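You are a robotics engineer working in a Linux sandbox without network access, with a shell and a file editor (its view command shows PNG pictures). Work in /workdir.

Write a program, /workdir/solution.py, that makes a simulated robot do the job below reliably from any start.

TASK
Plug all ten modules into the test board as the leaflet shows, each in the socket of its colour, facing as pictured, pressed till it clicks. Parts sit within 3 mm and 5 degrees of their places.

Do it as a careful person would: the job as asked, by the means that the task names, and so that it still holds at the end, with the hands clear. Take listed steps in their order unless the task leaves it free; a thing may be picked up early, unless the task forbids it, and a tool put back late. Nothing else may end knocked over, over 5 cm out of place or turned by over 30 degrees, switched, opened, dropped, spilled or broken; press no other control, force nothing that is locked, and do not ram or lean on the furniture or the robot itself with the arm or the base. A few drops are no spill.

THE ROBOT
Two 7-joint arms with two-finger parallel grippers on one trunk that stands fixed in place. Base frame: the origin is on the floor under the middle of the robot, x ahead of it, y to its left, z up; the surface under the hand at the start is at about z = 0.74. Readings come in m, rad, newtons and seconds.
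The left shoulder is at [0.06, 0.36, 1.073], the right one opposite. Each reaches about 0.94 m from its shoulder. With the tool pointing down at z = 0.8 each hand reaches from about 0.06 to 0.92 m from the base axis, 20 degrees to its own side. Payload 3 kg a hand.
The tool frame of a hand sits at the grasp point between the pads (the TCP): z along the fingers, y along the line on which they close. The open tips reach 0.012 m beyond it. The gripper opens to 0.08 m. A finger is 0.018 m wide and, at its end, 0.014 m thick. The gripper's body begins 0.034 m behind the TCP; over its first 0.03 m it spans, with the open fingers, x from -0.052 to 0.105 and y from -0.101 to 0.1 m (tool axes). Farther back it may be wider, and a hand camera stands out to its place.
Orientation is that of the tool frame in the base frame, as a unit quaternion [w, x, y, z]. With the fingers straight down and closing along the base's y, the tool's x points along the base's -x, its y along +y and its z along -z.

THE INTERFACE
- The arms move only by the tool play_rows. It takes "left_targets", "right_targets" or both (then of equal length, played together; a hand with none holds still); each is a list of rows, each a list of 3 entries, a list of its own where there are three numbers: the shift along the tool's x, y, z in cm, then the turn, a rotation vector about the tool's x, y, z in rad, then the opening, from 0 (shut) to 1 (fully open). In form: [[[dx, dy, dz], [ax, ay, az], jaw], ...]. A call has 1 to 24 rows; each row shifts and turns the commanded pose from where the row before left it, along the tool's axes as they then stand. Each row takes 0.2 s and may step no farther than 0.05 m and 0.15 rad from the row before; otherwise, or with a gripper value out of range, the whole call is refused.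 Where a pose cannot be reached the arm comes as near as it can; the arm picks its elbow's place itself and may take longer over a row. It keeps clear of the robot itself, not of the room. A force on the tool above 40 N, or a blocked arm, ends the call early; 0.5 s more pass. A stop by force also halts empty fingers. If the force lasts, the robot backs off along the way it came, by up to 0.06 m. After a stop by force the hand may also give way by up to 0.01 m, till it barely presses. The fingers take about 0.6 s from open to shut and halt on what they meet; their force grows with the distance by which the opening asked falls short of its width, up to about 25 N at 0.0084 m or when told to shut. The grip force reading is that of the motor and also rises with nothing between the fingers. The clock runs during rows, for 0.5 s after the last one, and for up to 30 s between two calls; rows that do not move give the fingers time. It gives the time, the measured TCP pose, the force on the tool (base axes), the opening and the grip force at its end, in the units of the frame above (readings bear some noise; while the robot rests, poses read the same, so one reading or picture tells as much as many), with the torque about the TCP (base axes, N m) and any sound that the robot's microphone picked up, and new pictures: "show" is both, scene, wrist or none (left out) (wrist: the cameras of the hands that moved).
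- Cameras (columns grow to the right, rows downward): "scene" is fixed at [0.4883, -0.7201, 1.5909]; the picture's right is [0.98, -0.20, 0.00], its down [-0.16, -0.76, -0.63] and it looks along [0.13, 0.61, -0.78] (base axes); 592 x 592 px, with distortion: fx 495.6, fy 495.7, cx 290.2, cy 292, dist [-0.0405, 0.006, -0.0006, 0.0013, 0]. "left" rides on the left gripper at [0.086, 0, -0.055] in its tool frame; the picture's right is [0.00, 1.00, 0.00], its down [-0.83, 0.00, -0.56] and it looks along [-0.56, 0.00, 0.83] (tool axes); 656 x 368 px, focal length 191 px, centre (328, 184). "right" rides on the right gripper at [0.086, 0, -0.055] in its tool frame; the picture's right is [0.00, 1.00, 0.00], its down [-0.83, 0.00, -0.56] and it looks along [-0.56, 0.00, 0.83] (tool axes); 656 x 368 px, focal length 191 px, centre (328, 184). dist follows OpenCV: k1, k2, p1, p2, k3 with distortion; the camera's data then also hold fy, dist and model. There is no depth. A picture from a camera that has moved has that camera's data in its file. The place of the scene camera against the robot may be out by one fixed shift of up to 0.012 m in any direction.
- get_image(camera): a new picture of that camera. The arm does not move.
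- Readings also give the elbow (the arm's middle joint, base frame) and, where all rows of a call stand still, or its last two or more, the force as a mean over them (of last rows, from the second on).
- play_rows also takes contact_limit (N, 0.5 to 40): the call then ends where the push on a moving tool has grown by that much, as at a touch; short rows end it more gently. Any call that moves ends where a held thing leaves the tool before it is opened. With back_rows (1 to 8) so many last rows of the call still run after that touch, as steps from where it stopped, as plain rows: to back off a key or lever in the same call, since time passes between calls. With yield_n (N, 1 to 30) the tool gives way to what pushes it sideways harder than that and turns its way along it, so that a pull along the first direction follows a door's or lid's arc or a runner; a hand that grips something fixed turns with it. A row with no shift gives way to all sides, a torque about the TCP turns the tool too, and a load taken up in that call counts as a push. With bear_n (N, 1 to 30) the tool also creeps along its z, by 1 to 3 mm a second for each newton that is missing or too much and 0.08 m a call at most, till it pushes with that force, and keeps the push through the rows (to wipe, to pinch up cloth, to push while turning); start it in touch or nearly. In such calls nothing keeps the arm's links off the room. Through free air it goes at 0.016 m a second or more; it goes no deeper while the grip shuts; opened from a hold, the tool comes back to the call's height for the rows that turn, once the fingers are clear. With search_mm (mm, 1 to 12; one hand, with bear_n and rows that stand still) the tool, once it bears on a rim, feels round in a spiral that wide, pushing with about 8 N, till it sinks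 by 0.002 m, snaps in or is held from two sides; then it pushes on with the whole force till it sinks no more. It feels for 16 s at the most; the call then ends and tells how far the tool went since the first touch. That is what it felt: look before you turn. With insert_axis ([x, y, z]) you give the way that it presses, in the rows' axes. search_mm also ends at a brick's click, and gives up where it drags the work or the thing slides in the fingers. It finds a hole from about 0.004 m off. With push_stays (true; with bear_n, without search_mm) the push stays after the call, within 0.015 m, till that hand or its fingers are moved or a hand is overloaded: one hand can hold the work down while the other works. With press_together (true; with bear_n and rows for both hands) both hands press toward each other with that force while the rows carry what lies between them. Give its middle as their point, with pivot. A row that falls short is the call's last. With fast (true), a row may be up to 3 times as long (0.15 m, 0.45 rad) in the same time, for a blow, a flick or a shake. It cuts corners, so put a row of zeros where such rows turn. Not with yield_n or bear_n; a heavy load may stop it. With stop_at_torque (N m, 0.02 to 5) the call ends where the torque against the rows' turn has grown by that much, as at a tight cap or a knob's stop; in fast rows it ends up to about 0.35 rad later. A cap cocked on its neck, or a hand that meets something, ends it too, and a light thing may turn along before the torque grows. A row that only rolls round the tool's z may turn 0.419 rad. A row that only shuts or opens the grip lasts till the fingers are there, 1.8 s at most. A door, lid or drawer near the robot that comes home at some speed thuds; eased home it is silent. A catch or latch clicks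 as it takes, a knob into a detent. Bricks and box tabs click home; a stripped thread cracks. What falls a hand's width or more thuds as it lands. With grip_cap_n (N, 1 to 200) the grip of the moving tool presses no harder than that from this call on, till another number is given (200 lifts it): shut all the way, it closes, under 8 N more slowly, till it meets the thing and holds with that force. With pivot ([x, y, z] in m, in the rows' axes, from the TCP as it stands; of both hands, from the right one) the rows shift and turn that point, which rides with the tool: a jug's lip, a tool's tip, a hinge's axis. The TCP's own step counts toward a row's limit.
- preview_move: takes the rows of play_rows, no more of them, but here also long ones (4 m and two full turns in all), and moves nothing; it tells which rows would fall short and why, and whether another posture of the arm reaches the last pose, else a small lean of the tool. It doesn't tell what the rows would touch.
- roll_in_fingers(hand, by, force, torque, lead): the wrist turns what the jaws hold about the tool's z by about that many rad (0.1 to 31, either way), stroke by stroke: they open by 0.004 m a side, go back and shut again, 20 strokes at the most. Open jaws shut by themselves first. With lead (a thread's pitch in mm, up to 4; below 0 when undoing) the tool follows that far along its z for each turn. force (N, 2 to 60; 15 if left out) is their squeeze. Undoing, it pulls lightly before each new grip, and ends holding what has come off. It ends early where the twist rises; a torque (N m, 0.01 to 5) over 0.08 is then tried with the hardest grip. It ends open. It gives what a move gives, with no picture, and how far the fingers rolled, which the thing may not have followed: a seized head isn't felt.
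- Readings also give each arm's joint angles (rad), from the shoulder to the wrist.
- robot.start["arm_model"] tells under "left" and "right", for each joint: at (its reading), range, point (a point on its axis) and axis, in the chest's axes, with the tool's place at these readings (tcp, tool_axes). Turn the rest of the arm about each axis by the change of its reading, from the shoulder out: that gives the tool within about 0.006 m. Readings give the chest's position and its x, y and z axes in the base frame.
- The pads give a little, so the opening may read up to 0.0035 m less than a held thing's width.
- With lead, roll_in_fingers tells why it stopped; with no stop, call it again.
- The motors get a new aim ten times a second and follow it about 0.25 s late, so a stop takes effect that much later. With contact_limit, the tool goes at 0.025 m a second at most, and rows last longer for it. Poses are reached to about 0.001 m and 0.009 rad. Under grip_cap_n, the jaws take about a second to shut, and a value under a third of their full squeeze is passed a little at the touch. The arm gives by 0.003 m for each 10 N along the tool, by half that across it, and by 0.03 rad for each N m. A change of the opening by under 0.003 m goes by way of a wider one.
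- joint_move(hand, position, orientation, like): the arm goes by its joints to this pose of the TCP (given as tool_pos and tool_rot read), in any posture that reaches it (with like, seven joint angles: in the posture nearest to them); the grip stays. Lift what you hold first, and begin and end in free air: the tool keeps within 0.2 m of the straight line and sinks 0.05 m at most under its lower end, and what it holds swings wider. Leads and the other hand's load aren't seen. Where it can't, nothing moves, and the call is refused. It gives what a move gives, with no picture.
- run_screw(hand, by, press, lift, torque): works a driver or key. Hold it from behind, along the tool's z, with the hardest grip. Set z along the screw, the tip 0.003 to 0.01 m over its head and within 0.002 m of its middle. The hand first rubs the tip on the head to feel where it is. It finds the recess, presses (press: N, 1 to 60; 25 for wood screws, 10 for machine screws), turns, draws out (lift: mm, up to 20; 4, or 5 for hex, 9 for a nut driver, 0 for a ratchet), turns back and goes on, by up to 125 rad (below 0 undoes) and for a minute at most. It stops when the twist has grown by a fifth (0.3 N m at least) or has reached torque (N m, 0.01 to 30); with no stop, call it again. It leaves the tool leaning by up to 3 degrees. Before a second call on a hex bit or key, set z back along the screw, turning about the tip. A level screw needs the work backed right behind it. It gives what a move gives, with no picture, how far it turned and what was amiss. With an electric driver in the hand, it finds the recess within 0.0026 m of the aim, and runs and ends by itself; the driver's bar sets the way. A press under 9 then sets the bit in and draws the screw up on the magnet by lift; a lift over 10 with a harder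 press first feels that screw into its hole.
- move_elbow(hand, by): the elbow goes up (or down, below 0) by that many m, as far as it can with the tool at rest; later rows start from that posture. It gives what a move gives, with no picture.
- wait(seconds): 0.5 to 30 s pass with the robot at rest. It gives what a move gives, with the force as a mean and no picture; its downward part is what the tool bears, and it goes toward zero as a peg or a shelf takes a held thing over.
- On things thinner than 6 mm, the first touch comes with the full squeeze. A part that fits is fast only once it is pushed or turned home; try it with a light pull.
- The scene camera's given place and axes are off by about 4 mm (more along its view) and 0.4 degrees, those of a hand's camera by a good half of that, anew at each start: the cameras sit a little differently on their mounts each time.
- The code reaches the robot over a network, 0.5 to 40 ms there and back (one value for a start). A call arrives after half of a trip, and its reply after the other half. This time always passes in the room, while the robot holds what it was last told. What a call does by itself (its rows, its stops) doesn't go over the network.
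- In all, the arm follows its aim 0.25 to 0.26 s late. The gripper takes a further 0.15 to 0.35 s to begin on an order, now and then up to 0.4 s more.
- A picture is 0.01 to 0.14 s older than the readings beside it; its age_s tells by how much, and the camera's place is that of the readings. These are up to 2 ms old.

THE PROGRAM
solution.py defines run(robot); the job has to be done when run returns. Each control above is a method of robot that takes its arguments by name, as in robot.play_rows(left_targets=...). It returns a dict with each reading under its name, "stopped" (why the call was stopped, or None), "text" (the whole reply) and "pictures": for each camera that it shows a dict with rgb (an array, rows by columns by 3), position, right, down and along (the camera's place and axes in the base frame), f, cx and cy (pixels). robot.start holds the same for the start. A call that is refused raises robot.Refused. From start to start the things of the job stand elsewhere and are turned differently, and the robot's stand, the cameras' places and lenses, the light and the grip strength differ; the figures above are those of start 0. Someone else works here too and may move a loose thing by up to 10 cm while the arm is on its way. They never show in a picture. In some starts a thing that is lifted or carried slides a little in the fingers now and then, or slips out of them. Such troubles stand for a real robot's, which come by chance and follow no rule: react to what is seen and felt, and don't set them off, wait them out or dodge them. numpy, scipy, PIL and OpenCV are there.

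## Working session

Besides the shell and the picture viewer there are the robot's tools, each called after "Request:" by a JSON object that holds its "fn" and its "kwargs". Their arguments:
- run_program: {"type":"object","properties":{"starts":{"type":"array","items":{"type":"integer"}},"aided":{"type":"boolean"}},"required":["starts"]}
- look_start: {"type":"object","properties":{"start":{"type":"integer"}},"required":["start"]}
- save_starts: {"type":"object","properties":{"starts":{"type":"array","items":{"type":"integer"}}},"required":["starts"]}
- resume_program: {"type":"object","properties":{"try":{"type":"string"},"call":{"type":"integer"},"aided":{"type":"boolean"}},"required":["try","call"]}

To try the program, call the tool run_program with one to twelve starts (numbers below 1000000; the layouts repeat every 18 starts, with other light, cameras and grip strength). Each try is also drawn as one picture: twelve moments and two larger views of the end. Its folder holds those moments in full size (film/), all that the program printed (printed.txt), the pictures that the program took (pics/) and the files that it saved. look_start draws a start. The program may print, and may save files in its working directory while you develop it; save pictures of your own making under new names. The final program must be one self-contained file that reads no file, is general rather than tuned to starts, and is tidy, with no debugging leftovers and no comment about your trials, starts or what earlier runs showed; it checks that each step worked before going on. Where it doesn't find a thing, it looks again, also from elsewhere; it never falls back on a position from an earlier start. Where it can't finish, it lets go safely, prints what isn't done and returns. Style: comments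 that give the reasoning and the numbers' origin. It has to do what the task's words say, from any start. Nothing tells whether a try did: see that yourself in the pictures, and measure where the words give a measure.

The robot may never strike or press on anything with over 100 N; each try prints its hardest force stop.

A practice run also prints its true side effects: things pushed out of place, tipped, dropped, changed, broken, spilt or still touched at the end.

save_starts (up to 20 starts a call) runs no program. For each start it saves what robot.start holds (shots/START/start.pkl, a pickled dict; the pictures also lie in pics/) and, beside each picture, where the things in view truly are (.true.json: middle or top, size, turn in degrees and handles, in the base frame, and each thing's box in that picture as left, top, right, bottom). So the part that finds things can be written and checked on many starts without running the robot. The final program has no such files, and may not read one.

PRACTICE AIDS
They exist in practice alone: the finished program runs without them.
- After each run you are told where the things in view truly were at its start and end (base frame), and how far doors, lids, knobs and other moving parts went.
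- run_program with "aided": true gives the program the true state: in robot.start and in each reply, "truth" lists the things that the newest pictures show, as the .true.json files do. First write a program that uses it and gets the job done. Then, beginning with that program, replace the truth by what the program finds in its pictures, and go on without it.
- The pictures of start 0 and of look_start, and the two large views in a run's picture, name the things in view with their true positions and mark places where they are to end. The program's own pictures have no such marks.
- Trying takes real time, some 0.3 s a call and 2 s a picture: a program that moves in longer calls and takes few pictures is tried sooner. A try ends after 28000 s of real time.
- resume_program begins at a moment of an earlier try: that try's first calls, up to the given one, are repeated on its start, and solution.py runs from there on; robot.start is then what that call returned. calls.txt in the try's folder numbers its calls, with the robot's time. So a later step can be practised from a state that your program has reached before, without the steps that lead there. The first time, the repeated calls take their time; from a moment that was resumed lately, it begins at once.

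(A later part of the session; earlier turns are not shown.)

```bash
cd /workdir; cat src/c_vision.py
```

```text
# ------------------------------------------------------------------ pictures
# A colour is taken as a tone: log brightness, log red/green and log blue/green, after the light
# and the camera's cast have been taken out by the mat's colour. Most paints have two looks, lit
# and shaded. Each was measured on pictures of the parts: its share, its middle tone, and its
# spread in brightness, in saturation and in hue.

MAT_RGB = np.array([60, 75, 100])
PAINTS = {
    "mat": [(.9, 4.44, -.18, .25, .13, .055, .018), (.1, 4.0, -.17, .23, .35, .07, .025)],
    "grey": [(.9, 4.5, -.03, .04, .13, .02, .015), (.1, 4.0, -.05, .07, .3, .05, .018)],
    "steel": [(.5, 4.65, -.03, .02, .25, .02, .025), (.5, 4.15, -.11, .01, .28, .05, .09)],
    "green": [(.8, 4.44, -.45, -.27, .17, .18, .025), (.2, 4.1, -.67, -.31, .33, .35, .15)],
    "pocket": [(1, 4.05, -.04, .04, .4, .025, .015)],
    "hole": [(.5, 3.25, -.05, .06, .42, .04, .035), (.5, 3.5, -.3, .1, .5, .55, .55)],
    "pin": [(.4, 4.9, .02, -.08, .28, .03, .018), (.6, 3.85, -.08, .09, .42, .15, .09)],
    "black": [(.5, 3.8, -.01, .04, .34, .04, .02), (.5, 3.3, -.09, .17, .38, .13, .05)],
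    "white": [(.9, 5.1, .01, -.03, .27, .02, .026), (.1, 4.4, -.03, -.02, .33, .05, .05)],
    "stripe": [(1, 4.7, 0, 0, .3, .03, .025)],
    "blue": [(.4, 4.45, -.42, .5, .28, .12, .04), (.6, 3.6, -.64, .75, .32, .23, .12)],
    "teal": [(.7, 4.43, -.98, -.03, .27, .24, .02), (.3, 3.7, -1.1, .08, .26, .29, .1)],
    "metal": [(.3, 5.15, 0, .01, .18, .02, .015), (.7, 4.27, -.1, .15, .26, .11, .026)],
    "beige": [(.6, 4.9, .2, -.21, .2, .04, .016), (.4, 4.55, .16, -.17, .4, .08, .04)],
    "purple": [(.6, 4.44, .47, .77, .27, .17, .035), (.4, 3.75, .44, 1, .28, .3, .14)],
    "gold": [(1, 4.75, .12, -.39, .36, .14, .05)],
    "yellow": [(1, 4.42, .21, -.98, .33, .25, .04)],
    "red": [(1, 4.0, 1.02, -.25, .36, .14, .25)],
}
SURE = 3.0  # no pixel counts for more than this, as log odds
ODD = -1.0  # log likelihood of a colour that belongs to nothing known


def likelihood(tones, paint):
    """Log likelihood of the tones under a paint; heavy-tailed, for print and highlights."""
    looks = []
    for share, *numbers in PAINTS[paint]:
        middle, spreads = np.float32(numbers).reshape(2, 3)
        a, b = unit(middle[1:] + [-0.02, 0.025])  # greys take their tint from the mat
        off = (tones - middle) @ np.float32([[1, 0, 0], [0, a, b], [0, b, -a]] / spreads)
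        looks.append(np.log(share / spreads.prod()) - 4 * np.log1p(np.einsum("...i,...i", off, off) / 5))
    return np.max(looks, 0)


def white_balance(views):
    """Gains that give the mat, which fills most of these views, its standard colour."""
    logs = np.log(np.reshape([view.rgb[:200:4, ::4] for view in views], (-1, 3)) + 1.0)
    tints = logs - logs.mean(1, keepdims=True)
    mat = np.linalg.norm(tints - np.median(tints, 0), axis=1) < 0.1
    return MAT_RGB / np.exp(np.median(logs[mat].mean(1)) + np.median(tints[mat], 0))


def sample(image, uv, method=cv2.INTER_LINEAR):
    """The image's values at the pixels uv; zero outside."""
    shape = uv.shape[:-1] + image.shape[2:]
    if not uv.size:
        return np.zeros(shape)
    return cv2.remap(image, np.float32(uv).reshape(len(uv), -1, 2), None, method).reshape(shape)


def blurred(image, sigma):
    return cv2.GaussianBlur(image, (0, 0), sigma)


def round_brush(radius):
    return np.uint8(np.hypot(*np.ogrid[-radius:radius + 1, -radius:radius + 1]) < radius + 0.3)


def grown(mask, pixels):
    return cv2.dilate(mask.astype(np.uint8), round_brush(pixels)) > 0


class View:
    """A picture of a hand's camera. Its pose follows that hand's calibration."""

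    def __init__(self, hand, picture):
        self.hand, self.rgb, self.focal = hand, picture["rgb"], picture["f"]
        self.centre = np.float32([picture["cx"], picture["cy"]]) - 0.5
        axes = np.stack([picture[name] for name in ("right", "down", "along")], 1)
        self.told = pose(picture["position"], Rotation.from_matrix(axes).as_matrix())
        self.width = round(float(hand.read("gripper_width")) / MM)

    @property
    def pose(self):
        return pose(self.hand.offset) @ self.told @ self.hand.mount

    @property
    def tool(self):
        return pose(self.hand.offset) @ self.told @ inverse(LENS)

    @property
    def eye(self):
        return self.pose[:3, 3]

    def pixels(self, local):
        """Pixels of points in the camera's frame; those behind it land far outside."""
        return self.focal * local[..., :2] / np.maximum(local[..., 2:], 1 * MM) + self.centre

    def project(self, points):
        return self.pixels(carry(inverse(self.pose), points))

    def ground(self):
        """For each pixel, where its ray meets the table; far off if it never does."""
        uv = np.stack(np.meshgrid(*map(np.arange, self.rgb.shape[1::-1])), -1)
        rays = np.dstack([(uv - self.centre) / self.focal, np.ones(uv.shape[:2])]) @ self.pose[:3, :3].T
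        return self.eye + rays * (TABLE - self.eye[2]) / np.minimum(rays[..., 2:], -0.01)

    def stencil(self, solids, T):
        """The pixels that these solids cover at the pose T."""
        mask = np.zeros(self.rgb.shape[:2], np.uint8)
        to_camera = inverse(self.pose) @ T
        for solid in solids:
            local = carry(to_camera, solid.corners)
            front = local[:, 2] > 5 * MM
            a, b = local[front, None], local[~front]  # what lies behind the lens is cut off
            cuts = a + (b - a) * (5 * MM - a[..., 2:]) / (b - a)[..., 2:]
            if front.any():
                uv = self.pixels(np.vstack([local[front], cuts.reshape(-1, 3)]))
                cv2.fillConvexPoly(mask, cv2.convexHull(np.int32(uv * 16)), 1, shift=4)
        return mask > 0


class Sight:
    """A view read against what is known: fixtures lie behind, other things blank out pixels.

    Both are given as pairs of shape and pose.
    """

    def __init__(self, view, fixtures=(), others=(), margin=7):
        self.view, self.fixtures = view, fixtures
        self.image = blurred(view.rgb.astype(np.float32), 0.5)
        fingers = hand_shape(view.width, view.width).solids[3:]
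        blank = grown(view.stencil(fingers, view.tool), margin)
        blank[322:] = blank[:2] = blank[:, :2] = blank[:, -2:] = True  # the gripper's body, the rim
        for shape, T in others:
            blank |= grown(view.stencil(shape.solids, T), 2)
        self.shown = np.float32(~blank)
        self.likelihood = functools.lru_cache(None)(functools.partial(likelihood, self.tones))

    def tones(self):
        # Mat, holders and board are about equally bright, so a wide median tells the light.
        image = self.image * np.float32(self.view.hand.balance)
        light = cv2.medianBlur(np.uint8(np.clip(image[::4, ::4].mean(2), 30, 200)), 27)
        light = cv2.resize(blurred(np.float32(light), 3), image.shape[1::-1])
        logs = np.log(image * (float(MAT_RGB.mean()) / light[..., None]) + 8)
        return logs @ np.float32([[1 / 3, 1, 0], [1 / 3, -1, -1], [1 / 3, 0, 1]])

    def backdrop(self):
        """How likely each pixel is if it shows the mat or the fixture that lies there."""
        best = self.likelihood("mat")
        for shape, T in self.fixtures:
            for paint in dict.fromkeys(solid.paint for solid in shape.solids):
                mask = self.view.stencil([s for s in shape.solids if s.paint == paint], T)
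                if mask.any():
                    best = np.where(grown(mask, 2), np.maximum(best, self.likelihood(paint)), best)
                    if paint in ("grey", "steel", "green"):  # a plate hides what lies under it
                        best = np.where(grown(~mask, 2), best, self.likelihood(paint))
        return best

    def odds(self, *paints):
        """Log odds, for each pixel, that it shows one of these paints and not the backdrop."""
        best = np.max([self.likelihood(paint) for paint in paints], 0)
        return np.clip(best - np.maximum(self.backdrop, ODD), -SURE, SURE) * self.shown

    def grain(self):
        """How sharp an edge each pixel lies on (0 to 1), as cosine and sine of twice its angle."""
        gx, gy = (cv2.Sobel(self.tones, -1, *d, scale=1 / 8) for d in ((1, 0), (0, 1)))
        xx, xy, yy = ((a * b).sum(-1) for a, b in ((gx, gx), (gx, gy), (gy, gy)))
        return np.stack([yy - xx, -2 * xy], -1) * (self.shown / (xx + yy + 0.08 ** 2))[..., None]


# --------------------------------------------------------------- edge fitting

def edge_offsets(sight, shape, T, reach):
    """Looks for a picture edge within reach (pixels) across each visible edge point.

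    Gives the points' indices, their normals in the picture, the offsets and their weights.
    """
    view = sight.view
    index = shape.outline((inverse(T) @ view.pose)[:3, 3])
    index = index[sample(sight.shown, view.project(carry(T, shape.points[index]))) > 0.99]
    points = carry(T, shape.points[index])
    uv = view.project(points)
    along = unit(view.project(points + 0.1 * MM * shape.tangents[index] @ T[:3, :3].T) - uv)
    across = along[:, ::-1] * [1, -1]
    steps = np.arange(-reach - 1, reach + 1.01, 0.5)
    lines = uv[:, None] + across[:, None] * steps[:, None]
    profile = np.mean([sample(sight.image, lines + a * along[:, None], cv2.INTER_CUBIC)
                       for a in (-1, 0, 1)], 0)
    slope = np.linalg.norm(profile[:, 2:] - profile[:, :-2], axis=2)
    before, here, after, steps = slope[:, :-2], slope[:, 1:-1], slope[:, 2:], steps[2:-2]
    peaks = here * (here > before) * (here >= after)
    k = np.argmax(peaks * np.exp(-0.5 * (steps / (0.6 * reach)) ** 2), 1)
    before, here, after = (a[np.arange(len(k)), k] for a in (before, peaks, after))
    offset = steps[k] + 0.25 * (before - after) / np.minimum(before - 2 * here + after, -1e-6)
    contrast = here / (profile.mean((1, 2)) + 30)
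    return index, across, np.where(here > 0, offset, 0), contrast ** 2 / (contrast ** 2 + 0.15 ** 2)


FLAT, FREE = (1, 1, 0, 0, 0, 1), (1, 1, 1, 1, 1, 1)  # shifts along and turns about x, y, z


def fit_edges(sights, shape, T, freedom, reaches=(3, 2, 1.5), hands=()):
    """Moves T till the shape's edges lie on those in the pictures (robust Gauss-Newton).

    With hands, their cameras' mounts and their offsets are fitted too.
    """
    prior = np.r_[np.repeat([10 * MM, 0.2], 3) * freedom,
                  np.tile(np.repeat([3 * MM, 0.01, 0.4 * MM], 3), len(hands))]
    for reach in reaches:
        rows = []
        for sight in sights:
            view = sight.view
            index, across, offset, weight = edge_offsets(sight, shape, T, reach)
            to_camera = inverse(view.pose) @ T
            local = carry(to_camera, shape.points[index])
            depth = local[:, 2:]
            pull = np.c_[across, -(across * local[:, :2] / depth).sum(1)] * view.focal / depth
            own = pull @ to_camera[:3, :3]
            camera = -np.c_[pull, np.cross(local, pull), pull @ view.pose[:3, :3].T]
            rows.append(np.hstack([own, np.cross(shape.points[index], own)]
                                  + [camera * (hand is view.hand) for hand in hands]
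                                  + [np.c_[offset, weight]]))
        rows = np.vstack(rows)
        A, offset, weight = rows[:, :-2] * prior, rows[:, -2], rows[:, -1]
        x = np.zeros(len(prior))
        for _ in range(6):
            w = weight / (1 + ((offset - A @ x) / (reach / 4)) ** 2)
            x = np.linalg.solve(A.T @ (A * w[:, None]) + np.eye(len(x)), A.T @ (w * offset))
        x = (x * prior).reshape(-1, 3)
        T = T @ pose(x[0], turn(x[1]))
        for hand, (shift, twist, offset) in zip(hands, x[2:].reshape(-1, 3, 3)):
            hand.mount, hand.offset = hand.mount @ pose(shift, turn(twist)), hand.offset + offset
    return T


def edge_support(sights, shape, T):
    """From 0 to 1, how well the pictures show the shape's edges at this pose."""
    _, _, offset, weight = map(np.concatenate, zip(*(edge_offsets(s, shape, T, 2) for s in sights)))
    return (weight * np.exp(-0.5 * (offset / 0.6) ** 2)).sum() / (len(weight) + 1)


# ------------------------------------------------------- finding the fixtures

CELL = 4 * MM
GRID = np.stack(np.meshgrid(np.arange(0.2, 1.1, CELL), np.arange(-0.72, 0.72, CELL), [TABLE],
                            indexing="ij"), -1)[:, :, 0]


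def from_above(sights, images, height):
    """The sights' images laid on the grid at that height and averaged; near views count most."""
    points, total, weights = GRID + height * Z, 0, 0.05
    for sight, image in zip(sights, images):
        uv = sight.view.project(points)
        nearness = (0.25 / np.linalg.norm(points - sight.view.eye, axis=-1)) ** 3
        weight = sample(sight.shown, uv) * nearness
        total, weights = total + sample(image, uv) * weight, weights + weight
    return np.float32(total / weights)


def in_rectangle(points, T, xs, ys):
    """Whether points lie over a rectangle that is given in mm in the frame T."""
    x, y, _ = np.moveaxis(carry(inverse(T), points), -1, 0) / MM
    return (xs[0] < x) & (x < xs[1]) & (ys[0] < y) & (y < ys[1])


def covered(shape, T):
    """The grid's cells under a shape that stands on the table."""
    return in_rectangle(GRID, T, *np.stack([shape.corners.min(0), shape.corners.max(0)], 1)[:2] / MM)


def best_placing(scores, pattern, yaws):
    """The pose on the table at which a pattern of weighted rectangles gathers the most score."""
    steps = np.arange(-70, 71) * CELL
    cells = np.stack(np.meshgrid(steps, steps, [0], indexing="ij"), -1)[:, :, 0]
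    found = []
    for yaw in yaws:
        R = turn(yaw * Z)
        kernel = sum(weight * in_rectangle(cells, pose(rotation=R), xs, ys) for weight, xs, ys in pattern)
        sums = cv2.filter2D(scores, -1, np.float32(kernel), borderType=cv2.BORDER_CONSTANT)
        found.append((sums.max(), pose(GRID.reshape(-1, 3)[sums.argmax()], R)))
    return max(found, key=lambda pair: pair[0])[1]


def find_plate(sights, scores, shape, solid):
    """The pose of a flat shape, from a map of the paint of one of its solids."""
    w, d = solid.corners.max(0)[:2] / MM
    pattern = [(2, (-w, w), (-d, d)), (-1, (-w - 12, w + 12), (-d - 12, d + 12))]
    rough = best_placing(scores, pattern, np.arange(0, 180, 3) * DEG)
    quarters = range(4) if abs(w - d) < 5 else (0, 2)
    fits = [fit_edges(sights, shape, rough @ pose(rotation=turn(Z * k * np.pi / 2)), FLAT, (6, 4, 3, 2))
            for k in quarters]
    return max(fits, key=lambda T: edge_support(sights, shape, T))


def find_leaflet(sights):
    """The leaflet's pose, by its lower edge: paper behind it, mat before it and to its sides."""
    paper = from_above(sights, [np.clip(ODD + 5 - s.backdrop, -SURE, SURE) for s in sights], 0)
    pattern = [(2, (-215, 215), (0, 24)), (-1, (-255, 255), (-24, 24))]
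    rough = best_placing(paper, pattern, np.arange(-130, -50, 1.5) * DEG)
    return fit_edges(sights, LEAFLET, rough, FLAT, (8, 6, 4, 3, 2))


def find_mat(sights):
    """The grid's cells within the mat's outline."""
    blue = from_above(sights, [s.likelihood("mat") - ODD - 4 for s in sights], 0) > 0.5
    labels, _ = ndimage.label(ndimage.binary_opening(blue, iterations=3))
    cells = np.argwhere(labels == 1 + np.bincount(labels.ravel(), minlength=2)[1:].argmax())
    mask = np.zeros(blue.shape, np.uint8)
    return cv2.fillConvexPoly(mask, cv2.convexHull(np.int32(cells[:, ::-1])), 1) > 0


# -------------------------------------------------------- finding the modules

SIDES = spread(400)  # a module's looks are tabled for these directions, 10 degrees apart
QUARTERS = pose(rotation=turn(np.outer(np.arange(4) * np.pi / 2, Z)))
CUBE = Rotation.create_group("O").as_matrix()  # a boxy thing is easily mistaken by these turns
DICE = np.random.default_rng(0)


def appearance(kind, eye, count):
    """What an eye sees of a module: surface points with their paints and the area that they
    stand for (mm2), then edge points with their tangents and the length that they stand for."""
    shape = kind.shape
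    along = unit(kind.middle - eye)
    right = unit(np.cross(along, np.eye(3)[abs(along).argmin()]))
    axes = np.array([right, np.cross(along, right)])
    flat = (shape.corners - eye) @ axes.T / ((shape.corners - eye) @ along)[:, None]
    even = np.outer(np.arange(3 * count), (0.75488, 0.56984)) % 1  # fills a square evenly
    rays = along + (flat.min(0) + even * np.ptp(flat, axis=0)) @ axes
    entries = shape.entries(eye[None], rays)
    hits = np.nonzero(np.isfinite(entries.min(1)))[0]
    area = len(hits) / len(rays) * np.prod(np.ptp(flat, axis=0) * np.linalg.norm(kind.middle - eye) / MM)
    hits, rim = np.resize(hits, count), shape.outline(eye)
    edges = rim[np.linspace(0, len(rim) - 1, count).astype(int)]
    paints = np.array([kind.paints.index(solid.paint) for solid in shape.solids])
    return [np.float32(a) for a in (eye + rays[hits] * entries[hits].min(1)[:, None],
                                    paints[entries[hits].argmin(1)], area,
                                    shape.points[edges], shape.tangents[edges], len(rim))]


@functools.lru_cache(None)
def appearances(kind):
    rows = [appearance(kind, kind.middle + 0.145 * side, 100) for side in SIDES]
    return [np.array(column) for column in zip(*rows)]


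class Matcher:
    """Scores poses of one kind of module against some sights.

    A pose earns the log odds of the paints over the area that it covers, and a bonus for each
    stretch of its edges that lies on an edge in the picture.
    """

    def __init__(self, kind, sights):
        self.kind, self.sights = kind, sights
        self.odds = [np.vstack([sight.odds(paint) for paint in kind.paints]) for sight in sights]
        self.soften(0.5)

    def soften(self, pixels):
        self.maps = [(blurred(odds, pixels), blurred(sight.grain, pixels))
                     for odds, sight in zip(self.odds, self.sights)]

    def terms(self, T, exact=False):
        """For each sight and pose: colour score, edge score and the area covered."""
        terms = []
        for sight, (odds, grain) in zip(self.sights, self.maps):
            to_camera = np.float32(inverse(sight.view.pose) @ T)
            eyes = -np.einsum("ni,nij->nj", to_camera[:, :3, 3], to_camera[:, :3, :3])
            if exact:
                looks = map(np.array, zip(*(appearance(self.kind, eye, 1000) for eye in eyes)))
            else:
                side = ((eyes - self.kind.middle) @ SIDES.T).argmax(1)
                looks = (column[side] for column in appearances(self.kind))
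            faces, paints, area, edges, tangents, length = looks
            uv = sight.view.pixels(carry(to_camera, faces))
            uv[..., 1] = np.clip(uv[..., 1], 0, len(grain) - 1) + paints * len(grain)
            local = carry(to_camera, edges)
            tangents = tangents @ np.swapaxes(to_camera[:, :3, :3], 1, 2)
            du, dv = (tangents[..., k] * local[..., 2] - local[..., k] * tangents[..., 2] for k in (0, 1))
            seen = sample(grain, sight.view.pixels(local))
            fit = (seen[..., 0] * (du * du - dv * dv) + seen[..., 1] * 2 * du * dv) / (du * du + dv * dv + 1e-12)
            terms.append([area * sample(odds, uv).mean(1), 4 * length * fit.mean(1), area])
        return np.array(terms)

    def score(self, T, exact=False):
        sunk = np.maximum(TABLE - 2 * MM - carry(T, self.kind.hull)[..., 2].min(-1), 0)
        return self.terms(T, exact)[:, :2].sum(1).mean(0) - 50 * sunk / MM

    def about(self, shift, rotation):
        """A move of the module that turns it about its middle."""
        return pose(self.kind.middle + shift - rotation @ self.kind.middle, rotation)

    def climb(self, T, steps):
        """Improves each pose by trying random moves and taking the mean of the best ones."""
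        for step in steps:
            moves = DICE.normal(size=(len(T), 10, 6)) * step * np.repeat([MM, 0.07], 3)
            moves = np.concatenate([moves, -moves], 1)
            tries = T[:, None] @ self.about(moves[..., :3], turn(moves[..., 3:].reshape(-1, 3)).reshape(-1, 20, 3, 3))
            best = np.argsort(self.score(tries.reshape(-1, 4, 4)).reshape(-1, 20), axis=1)[:, -4:]
            move = np.take_along_axis(moves, best[..., None], 1).mean(1)
            T = T @ self.about(move[:, :3], turn(move[:, 3:]))
        return T

    def best(self, T, count):
        """The best of these poses, leaving out those that are much like a better one."""
        T, kept = T[np.argsort(-self.score(T))], []
        while len(T) and len(kept) < count:
            kept.append(T[0])
            T = T[apart(self.kind, T, T[0]) > 4 * MM]
        return np.array(kept)

    def guesses(self, near):
        """Rough poses: standing at every place about near, and lying anyhow at the likeliest."""
        steps = np.arange(-24, 25, 4) * MM
        heights = TABLE + self.kind.middle[2] + np.array([-8, 0, 6, 16]) * MM
        points = np.stack(np.meshgrid(steps + near[0], steps + near[1], heights), -1).reshape(-1, 3)
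        votes = 0
        for sight in self.sights:
            size = 7 * MM * sight.view.focal / np.linalg.norm(sight.view.eye - near)
            votes += sample(blurred(sight.odds(*self.kind.paints), size), sight.view.project(points))
        points = points[np.argsort(-votes)]
        yaws = turn(np.outer(np.arange(16) * np.pi / 8, Z))
        turns = np.concatenate([(yaws[:4, None] @ CUBE).reshape(-1, 3, 3),
                                Rotation.random(200, DICE).as_matrix()])
        return np.concatenate([pose(places[:, None] - R @ self.kind.middle, R).reshape(-1, 4, 4)
                               for places, R in ((points[:200], yaws), (points[:60:5], turns))])

    def search(self, near):
        """The module's likeliest pose near a place, whichever way it lies."""
        self.soften(2.0)
        T = self.best(self.climb(self.best(self.guesses(near), 40), (3, 3, 2.5, 2, 1.5, 1.5)), 2)
        self.soften(1.2)
        T = (T[:, None] @ self.about(0, CUBE)).reshape(-1, 4, 4)
        T = self.climb(T, (2.5, 2, 2, 1.5, 1.5, 1, 1))
        self.soften(0.5)
        T = self.best(self.climb(self.best(T, 10), (1, 1, 0.7, 0.7, 0.5, 0.5)), 4)
        T = np.array([fit_edges(self.sights, self.kind.shape, one, FREE, (2, 1.5)) for one in T])
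        return T[self.score(T, True).argmax()]

    def colours(self, T):
        """For each sight, the mean log odds of the paints: over 1 if it is there, else under -1."""
        colour, _, area = self.terms(T[None], True)[..., 0].T
        return colour / area

    def believes(self, T):
        """Whether the module is really there. True ones score over 850 with a support over 0.4."""
        return (self.score(T[None], True)[0] > 600 and self.colours(T).min() > -0.5
                and edge_support(self.sights, self.kind.shape, T) > 0.3)

    def confirms(self, T):
        """Whether a loose module is still at this pose. Then its edges lie within 3 pixels."""
        seen = fit_edges(self.sights, self.kind.shape, T, FREE)
        middles = carry(np.array([T, seen]), self.kind.middle[None])[:, 0]
        off = max(np.linalg.norm(np.diff(sight.view.project(middles), axis=0)) for sight in self.sights)
        return off < 3 and self.colours(seen).mean() > 0.5 and edge_support(self.sights, self.kind.shape, seen) > 0.35

    def dot_contrast(self, T):
        """How much the beige module's dot stands out from the white patch at its place."""
        steps = np.arange(-6, 6.1, 0.5)
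        x, y = (a.ravel() for a in np.meshgrid(steps, steps))
        patch = carry(T, np.stack([x, y, np.full_like(x, 22.1)], 1) * MM)
        shading = np.stack([x ** 0, x, y, x * x, x * y, y * y], 1)
        total = 0
        for sight in self.sights:
            uv = sight.view.project(patch)
            if unit(sight.view.eye - patch[0]) @ T[:3, 2] > 0.4 and sample(sight.shown, uv).min() > 0.99:
                grey = np.log(sample(sight.image, uv).mean(1) + 8)
                rest = grey - shading @ np.linalg.lstsq(shading, grey)[0]
                total += (rest[np.hypot(x, y + 2.6) < 1.5] ** 2).sum()
        return total

    def facing(self, T):
        """T, turned about the module's own z as fits best, and whether that is beyond doubt."""
        T = T @ QUARTERS
        if self.kind.name == "beige":
            scores = np.array([self.dot_contrast(one) for one in T])
            return T[scores.argmax()], scores.max() > 3 * np.sort(scores)[-2] + 0.01
        T = np.array([fit_edges(self.sights, self.kind.shape, one, FREE, (2, 1.5)) for one in T])
        scores = self.score(T, True)
        return T[scores.argmax()], scores.max() > np.sort(scores)[-2] + 70


def apart(kind, A, B):
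    """How far a module's corners lie apart between two poses, at the most."""
    return np.linalg.norm(carry(A, kind.hull) - carry(B, kind.hull), axis=-1).max(-1)


def misfit(sights, kind, seat):
    """How much of the allowed 3 mm and 5 degrees a module is seen to be off its seat."""
    seen = fit_edges(sights, kind.shape, seat, FREE, (4, 3, 2, 1.5))
    if edge_support(sights, kind.shape, seen) < 0.35:
        return np.inf
    off = inverse(seat) @ seen
    return max(np.arccos(min(off[2, 2], 1)) / (5 * DEG),
               np.linalg.norm(carry(off, kind.middle[None]) - kind.middle) / (3 * MM))


def unexplained(sights, paints, region):
    """Places in the region, strongest first, where these paints show with nothing known there."""
    evidence, inside = [], np.float32(grown(region, 6))
    for sight in sights:
        cells = (sight.view.ground() - GRID[0, 0])[..., 1::-1] / CELL
        evidence.append(np.clip(sight.odds(*paints), -0.3, None) * sample(inside, cells))
    votes = np.max([blurred(from_above(sights, evidence, height * MM), 1.5) for height in (10, 25)], 0)
    peaks = (votes == ndimage.maximum_filter(votes, 11)) & (votes > 0.35) & region
    return GRID[peaks][np.argsort(-votes[peaks])] + 18 * MM * Z
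```

```bash
cd /workdir; cat src/d_hand.py; cat src/a_geometry.py
```

```text
# ---------------------------------------------------------------------- arms

DOWN = np.diag([-1.0, 1.0, -1.0])  # the tool pointing down, its camera on the robot's side
OPEN = 80  # mm
TOUCH = 3.0  # N; well over the force reading's noise, and too little to harm anything
PULL = 6  # N; a light pull, which a latch holds
PUSH = 25  # N; the stiffest latches need about this much
PRESS = 32  # N; for those that need more, yet well under the 40 at which the arm stops


class Setback(Exception):
    """A step did not go as planned; look again and plan anew."""


def attitude(yaw, lean=(0, 0, 0)):
    return turn(lean) @ turn(np.multiply.outer(yaw, Z)) @ DOWN


def lean_angle(T):
    return np.arccos(np.clip(-T[..., 2, 2], -1, 1))


def angle_between(A, B):
    """The angle of the turn that leads from one pose to the other."""
    return np.arccos(np.clip(((A[..., :3, :3] * B[..., :3, :3]).sum((-1, -2)) - 1) / 2, -1, 1))


def near_angle(angle, to):
    return (angle - to + np.pi) % (2 * np.pi) - np.pi + to


def square_to(v, axis):
    """The direction of what is left of v square to the axis."""
    return unit(v - axis * (v * axis).sum(-1, keepdims=True))


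def raised(T, by):
    return pose(T[..., :3, 3] + np.multiply.outer(by, Z), T[..., :3, :3])


def glide(stations):
    """Poses through stations (place, lean, yaw), easing at each, within the limits of a row."""
    steps = [stations[0]]
    for a, b in zip(stations, stations[1:]):
        d = b - a
        rows = max(np.linalg.norm(d[:3]) / 0.04, (np.linalg.norm(d[3:6]) + abs(d[6])) / 0.14)
        t = np.linspace(0, 1, 1 + int(np.ceil(1.5 * rows)))[1:]  # easing peaks at 1.5 times the mean
        steps += list(a + np.outer(t * t * (3 - 2 * t), d))
    steps = np.array(steps)
    return pose(steps[:, :3], attitude(steps[:, 6], steps[:, 3:6]))


class Hand:
    """One arm with its gripper and camera."""

    def __init__(self, robot, side):
        self.robot, self.side, self.reply = robot, side, robot.start
        self.sign = 1 if side == "left" else -1
        model = robot.start["arm_model"][side]
        self.shoulder = np.add(robot.start["chest position"], model["point"][0])
        self.mid_roll = np.mean(model["range"][6])
        # Home is far enough out for the upper arm to lean forward. Where it leans back, the
        # shoulder tends to spin round and swing the elbow out toward the wall.
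        self.home = pose((0.62, 0.42 * self.sign, 1.0), DOWN)
        # Calibration: how the camera really sits, the readings' offset, the colour gains.
        self.mount, self.offset, self.balance = np.eye(4), np.zeros(3), np.ones(3)
        self.opening = OPEN
        self.load = None  # the module that it holds
        self.grip = None  # the tool's pose in that module's frame
        self.clicked = False  # whether a latch has been heard

    def read(self, name):
        return np.array(self.reply[f"{self.side}_{name}"])

    @property
    def pose(self):
        rotation = Rotation.from_quat(np.roll(self.read("tool_rot"), -1))
        return pose(self.read("tool_pos") + self.offset, rotation.as_matrix())

    def empty(self):
        return self.read("gripper_width") < 2 * MM

    def look(self):
        return View(self, self.robot.get_image(camera=self.side)["pictures"][self.side])

    def wrist(self, T):
        """The wrist's place at these poses, and about how the last joint would stand.

        From the arm model: the wrist lies 207 mm up the tool and 88 mm to the shoulder's side.
        """
        x, z = T[..., :3, 0], T[..., :3, 2]
        top = T[..., :3, 3] - 0.207 * z
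        side = square_to(self.shoulder - top, z)
        roll = self.sign * np.arctan2((np.cross(x, side) * z).sum(-1), (x * side).sum(-1))
        return top + 0.088 * side, near_angle(roll, self.mid_roll)

    def strain(self, T):
        """Zero for easy poses, about one at the arm's limits, infinite beyond them.

        The arm spans 719 mm to the wrist, and its last joint turns 2.86 rad either way. The
        wrist turns over where the tool comes into line with the arm.
        """
        wrist, roll = self.wrist(T)
        spare = 0.719 - np.linalg.norm(wrist - self.shoulder, axis=-1)
        twist = abs(roll - self.mid_roll)
        bend = np.arccos((unit(T[..., :3, 3] - self.shoulder) * T[..., :3, 2]).sum(-1))
        upright = np.cross(T[..., :3, 3] - self.shoulder, Z)
        turned_over = (np.cross(T[..., :3, 3] - wrist, T[..., :3, 2]) * unit(upright)).sum(-1) > -0.02
        strain = (np.clip(1 - spare / 0.04, 0, None) + np.clip((twist - 2.0) / 0.6, 0, None)
                  + np.clip(abs(bend - 1.1) - 0.5, 0, None) * 2)
        beyond = (spare < 0) | (twist > 2.8) | turned_over | (self.sign * T[..., 1, 3] < -0.22)
        return np.where(beyond, np.inf, strain)

    def station(self, T, roll=None):
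        """A pose as place, lean and yaw, with the yaw wound the way that the wrist can turn."""
        lean = unit(np.cross(-Z, T[:3, 2])) * lean_angle(T)
        flat = turn(-lean) @ T[:3, :3] @ DOWN
        wrist, likely = self.wrist(T)
        x, y, _ = wrist - self.shoulder
        wound = np.arctan2(y, x) + self.sign * (likely if roll is None else roll)
        return np.r_[T[:3, 3], lean, near_angle(np.arctan2(flat[1, 0], flat[0, 0]), wound)]

    def here(self):
        return self.station(self.pose, self.read("joint angles")[6])

    def rows(self, poses):
        poses = np.array([self.pose, *poses])
        return [[(step[:3, 3] * 100).tolist(), turn_vector(step[:3, :3]).tolist(), self.opening / OPEN]
                for step in inverse(poses[:-1]) @ poses[1:]]

    def can_follow(self, *paths):
        """Asks the robot whether the arm can follow these paths, one after the other."""
        poses = [T for path in paths
                 for T in path[np.linspace(0, len(path) - 1, 1 + 24 // len(paths))[1:].astype(int)]]
        try:
            reply = self.robot.preview_move(**{self.side + "_targets": self.rows(poses)})
        except self.robot.Refused:
            return False
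        return "every row is in reach" in reply["text"]

    def play(self, poses=(), rest=3, **options):
        """Runs through the poses, then rests for some rows. Tells why it stopped, if it did."""
        rows = self.rows(poses) + [[[0, 0, 0], [0, 0, 0], self.opening / OPEN]] * rest
        for first in range(0, len(rows), 24):
            self.reply = self.robot.play_rows(**{self.side + "_targets": rows[first:first + 24]}, **options)
            self.clicked |= "snap" in self.reply["text"]
            if self.load and self.empty():
                raise Setback(f"the {self.load.kind.name} module has left the fingers")
            if self.reply["stopped"]:
                return self.reply["stopped"]
        return None

    def set_opening(self, mm):
        self.opening = mm
        self.play()

    def feel_to(self, goal, limit=TOUCH):
        """Goes slowly and straight to the goal. Tells whether it got there without a touch."""
        start, end = self.here(), self.station(goal)
        end[6] = near_angle(end[6], start[6])
        return not self.play(glide([start, end]), contact_limit=limit)

    def settle(self, goal):
        """As feel_to. The arm stops up to 2 mm beside its aim; further moves take that out."""
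        for _ in range(4):
            off = np.linalg.norm(self.pose[:3, 3] - goal[:3, 3])
            if off < 0.6 * MM and angle_between(self.pose, goal) < 0.45 * DEG:
                break
            if not self.feel_to(goal):
                return False
        return np.linalg.norm(self.pose[:3, 3] - goal[:3, 3]) < 2 * MM

    def push_in(self, search):
        """Feels so many mm round for a hole below and pushes into it. Tells whether it clicked."""
        self.clicked = False
        self.play(rest=8, bear_n=PUSH, search_mm=search, insert_axis=(-self.pose[2, :3]).tolist())
        self.bear(PRESS, until_click=True)
        self.bear(0)
        return self.clicked

    def pull_out(self):
        self.bear(-PRESS)
        self.bear(0)

    def bear(self, force, until_click=False):
        """Brings the downward push to this force in small steps.

        The arm gives by 0.7 mm a newton, and by a third of that outward. Unless this is taken
        back, half of the push goes sideways and tilts or jams the pin. It goes 9 mm at most.
        """
        start = self.pose[:3, 3]
        slant = Z + 0.3 * unit((start - self.shoulder) * (1, 1, 0))
        for _ in range(14):
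            felt = self.read("contact_force")
            if abs(felt[2] - force) < 2 or abs(self.pose[2, 3] - start[2]) > 9 * MM or until_click and self.clicked:
                break
            step = slant * np.clip(0.6 * (felt[2] - force), -4, 4) + 0.3 * felt * (1, 1, 0)
            self.play([pose(step * MM) @ self.pose], rest=2)

    def straighten(self):
        """At home, unwinds a shoulder or forearm that has spun round; else it runs into its limits."""
        if abs(self.read("joint angles")[[2, 4]]).max() > 0.4:
            with contextlib.suppress(self.robot.Refused):
                self.reply = self.robot.joint_move(hand=self.side, position=self.home[:3, 3].tolist(),
                                                   orientation=[0, 0, 1, 0], like=[0, 0.1, 0, 2.1, 0, 0.9, 0])
import collections
import contextlib
import functools
import itertools

import cv2
import numpy as np
from scipy import ndimage
from scipy.spatial import ConvexHull
from scipy.spatial.transform import Rotation

MM = 1e-3
DEG = np.pi / 180
X, Y, Z = np.eye(3)
TABLE = 0.740  # height of the mat, as felt with the finger tips


# ------------------------------------------------------------------ geometry

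def turn(vector):
    """Rotation matrix (or matrices) of a rotation vector."""
    return Rotation.from_rotvec(vector).as_matrix()


def turn_vector(matrix):
    return Rotation.from_matrix(matrix).as_rotvec()


def unit(v):
    return v / np.maximum(np.linalg.norm(v, axis=-1, keepdims=True), 1e-12)


def pose(position=(0, 0, 0), rotation=np.eye(3)):
    """A 4 x 4 pose; broadcasts over leading axes."""
    position, rotation = np.asarray(position, float), np.asarray(rotation)
    T = np.zeros(np.broadcast_shapes(position.shape[:-1], rotation.shape[:-2]) + (4, 4))
    T[..., :3, :3], T[..., :3, 3], T[..., 3, 3] = rotation, position, 1
    return T


def inverse(T):
    return np.linalg.inv(T)


def carry(T, points):
    """The points (n x 3) moved by the pose or poses T."""
    return points @ np.swapaxes(T[..., :3, :3], -1, -2) + T[..., None, :3, 3]


def spread(n):
    """n directions spread evenly over the sphere (Fibonacci spiral)."""
    z = 1 - (2 * np.arange(n) + 1) / n
    a = np.arange(n) * np.pi * (3 - 5 ** 0.5)
    return np.stack([np.sqrt(1 - z * z) * np.cos(a), np.sqrt(1 - z * z) * np.sin(a), z], 1)


class Solid:
    """A convex piece of one paint, given by its corners in mm."""

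    def __init__(self, paint, corners):
        self.paint = paint
        hull = ConvexHull(np.asarray(corners, float) * MM)
        self.corners = hull.points[hull.vertices]
        self.triangles, self.facing = hull.points[hull.simplices], hull.equations[:, :3]
        _, first = np.unique(np.round(self.facing, 4) + 0.0, axis=0, return_index=True)
        self.planes = hull.equations[first]
        self.edges = [(*np.delete(self.triangles[i], k, 0), self.facing[i], self.facing[j])
                      for i, around in enumerate(hull.neighbors) for k, j in enumerate(around)
                      if i < j and self.facing[i] @ self.facing[j] < 0.9999]


def box(paint, xs, ys, zs, bevel=0.0):
    """A box; a single number for a side means that length, centred on zero."""
    spans = np.array([(-s / 2, s / 2) if np.isscalar(s) else s for s in (xs, ys, zs)], float)
    middle, half = spans.mean(1), np.ptp(spans, axis=1) / 2
    return Solid(paint, [middle + np.array(sign) * (half - bevel * (1 - axis))
                         for sign in itertools.product((-1, 1), repeat=3) for axis in np.eye(3)])


def prism(paint, outline, zs):
    return Solid(paint, [(x, y, z) for x, y in outline for z in zs])


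def disc(paint, x, y, radius, zs, sides=12):
    a = (np.arange(sides) + 0.5) * 2 * np.pi / sides
    return prism(paint, zip(x + radius * np.cos(a), y + radius * np.sin(a)), zs)


def trapezoid(paint, front, back, depth, zs, x=0.0, y=0.0):
    return prism(paint, [(x + s * w / 2, y + d / 2) for s in (-1, 1)
                         for w, d in ((front, -depth), (back, depth))], zs)


class Shape:
    """Solids that move together, with points sampled along their edges."""

    def __init__(self, solids, step=1.0 * MM):
        self.solids = solids
        self.corners = np.vstack([s.corners for s in solids])
        self.planes = np.vstack([s.planes for s in solids]).astype(np.float32)
        self.first = np.cumsum([0] + [len(s.planes) for s in solids[:-1]])
        rows = []
        for k, solid in enumerate(solids):
            for a, b, left, right in solid.edges:
                length = np.linalg.norm(b - a)
                n = int(length / step + 0.7)
                rows += [(*(a + (b - a) * (i + 0.5) / n), *(b - a) / length, *left, *right, k)
                         for i in range(n)]
        rows = np.array(rows)
        # An edge buried in, or running on flush into, a solid of the same paint shows nothing.
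        paints = np.array([s.paint for s in solids])
        owner = rows[:, 12].astype(int)
        twins = (paints[owner, None] == paints) & (owner[:, None] != np.arange(len(solids)))
        rows = rows[~(twins & (self.gaps(rows[:, :3]) < 0.01 * MM)).any(1)]
        self.points, self.tangents, self.left, self.right = np.split(rows[:, :12], 4, axis=1)
        self.owner = rows[:, 12].astype(int)
        self.sharp = (self.left * self.right).sum(1) < 0.45

    def gaps(self, points):
        """About how far each point lies outside each solid (below zero: inside)."""
        heights = points.astype(np.float32) @ self.planes[:, :3].T + self.planes[:, 3]
        return np.maximum.reduceat(heights, self.first, axis=-1)

    def entries(self, starts, rays, shrink=0.0):
        """Where, in ray lengths, each ray enters each solid; infinite where it misses."""
        heights = starts.astype(np.float32) @ self.planes[:, :3].T + (self.planes[:, 3] + shrink)
        slopes = rays.astype(np.float32) @ self.planes[:, :3].T
        slopes[slopes == 0] = 1e-12
        t = -heights / slopes
        enter = np.maximum.reduceat(np.where(slopes < 0, t, 0), self.first, axis=-1)
        leave = np.minimum.reduceat(np.where(slopes > 0, t, np.inf), self.first, axis=-1)
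        return np.where(enter < leave, enter, np.inf)

    def hides(self, points, eye):
        """Whether the shape stands between each point and the eye."""
        return self.entries(points, eye - points, 0.02 * MM).min(-1) < 1

    def outline(self, eye):
        """Indices of the edge points that show from the eye: rims and sharp creases."""
        sight = eye - self.points
        left, right = (sight * self.left).sum(1) > 0, (sight * self.right).sum(1) > 0
        index = np.nonzero((left != right) | (left & self.sharp))[0]
        return index[~self.hides(self.points[index], eye)]
```

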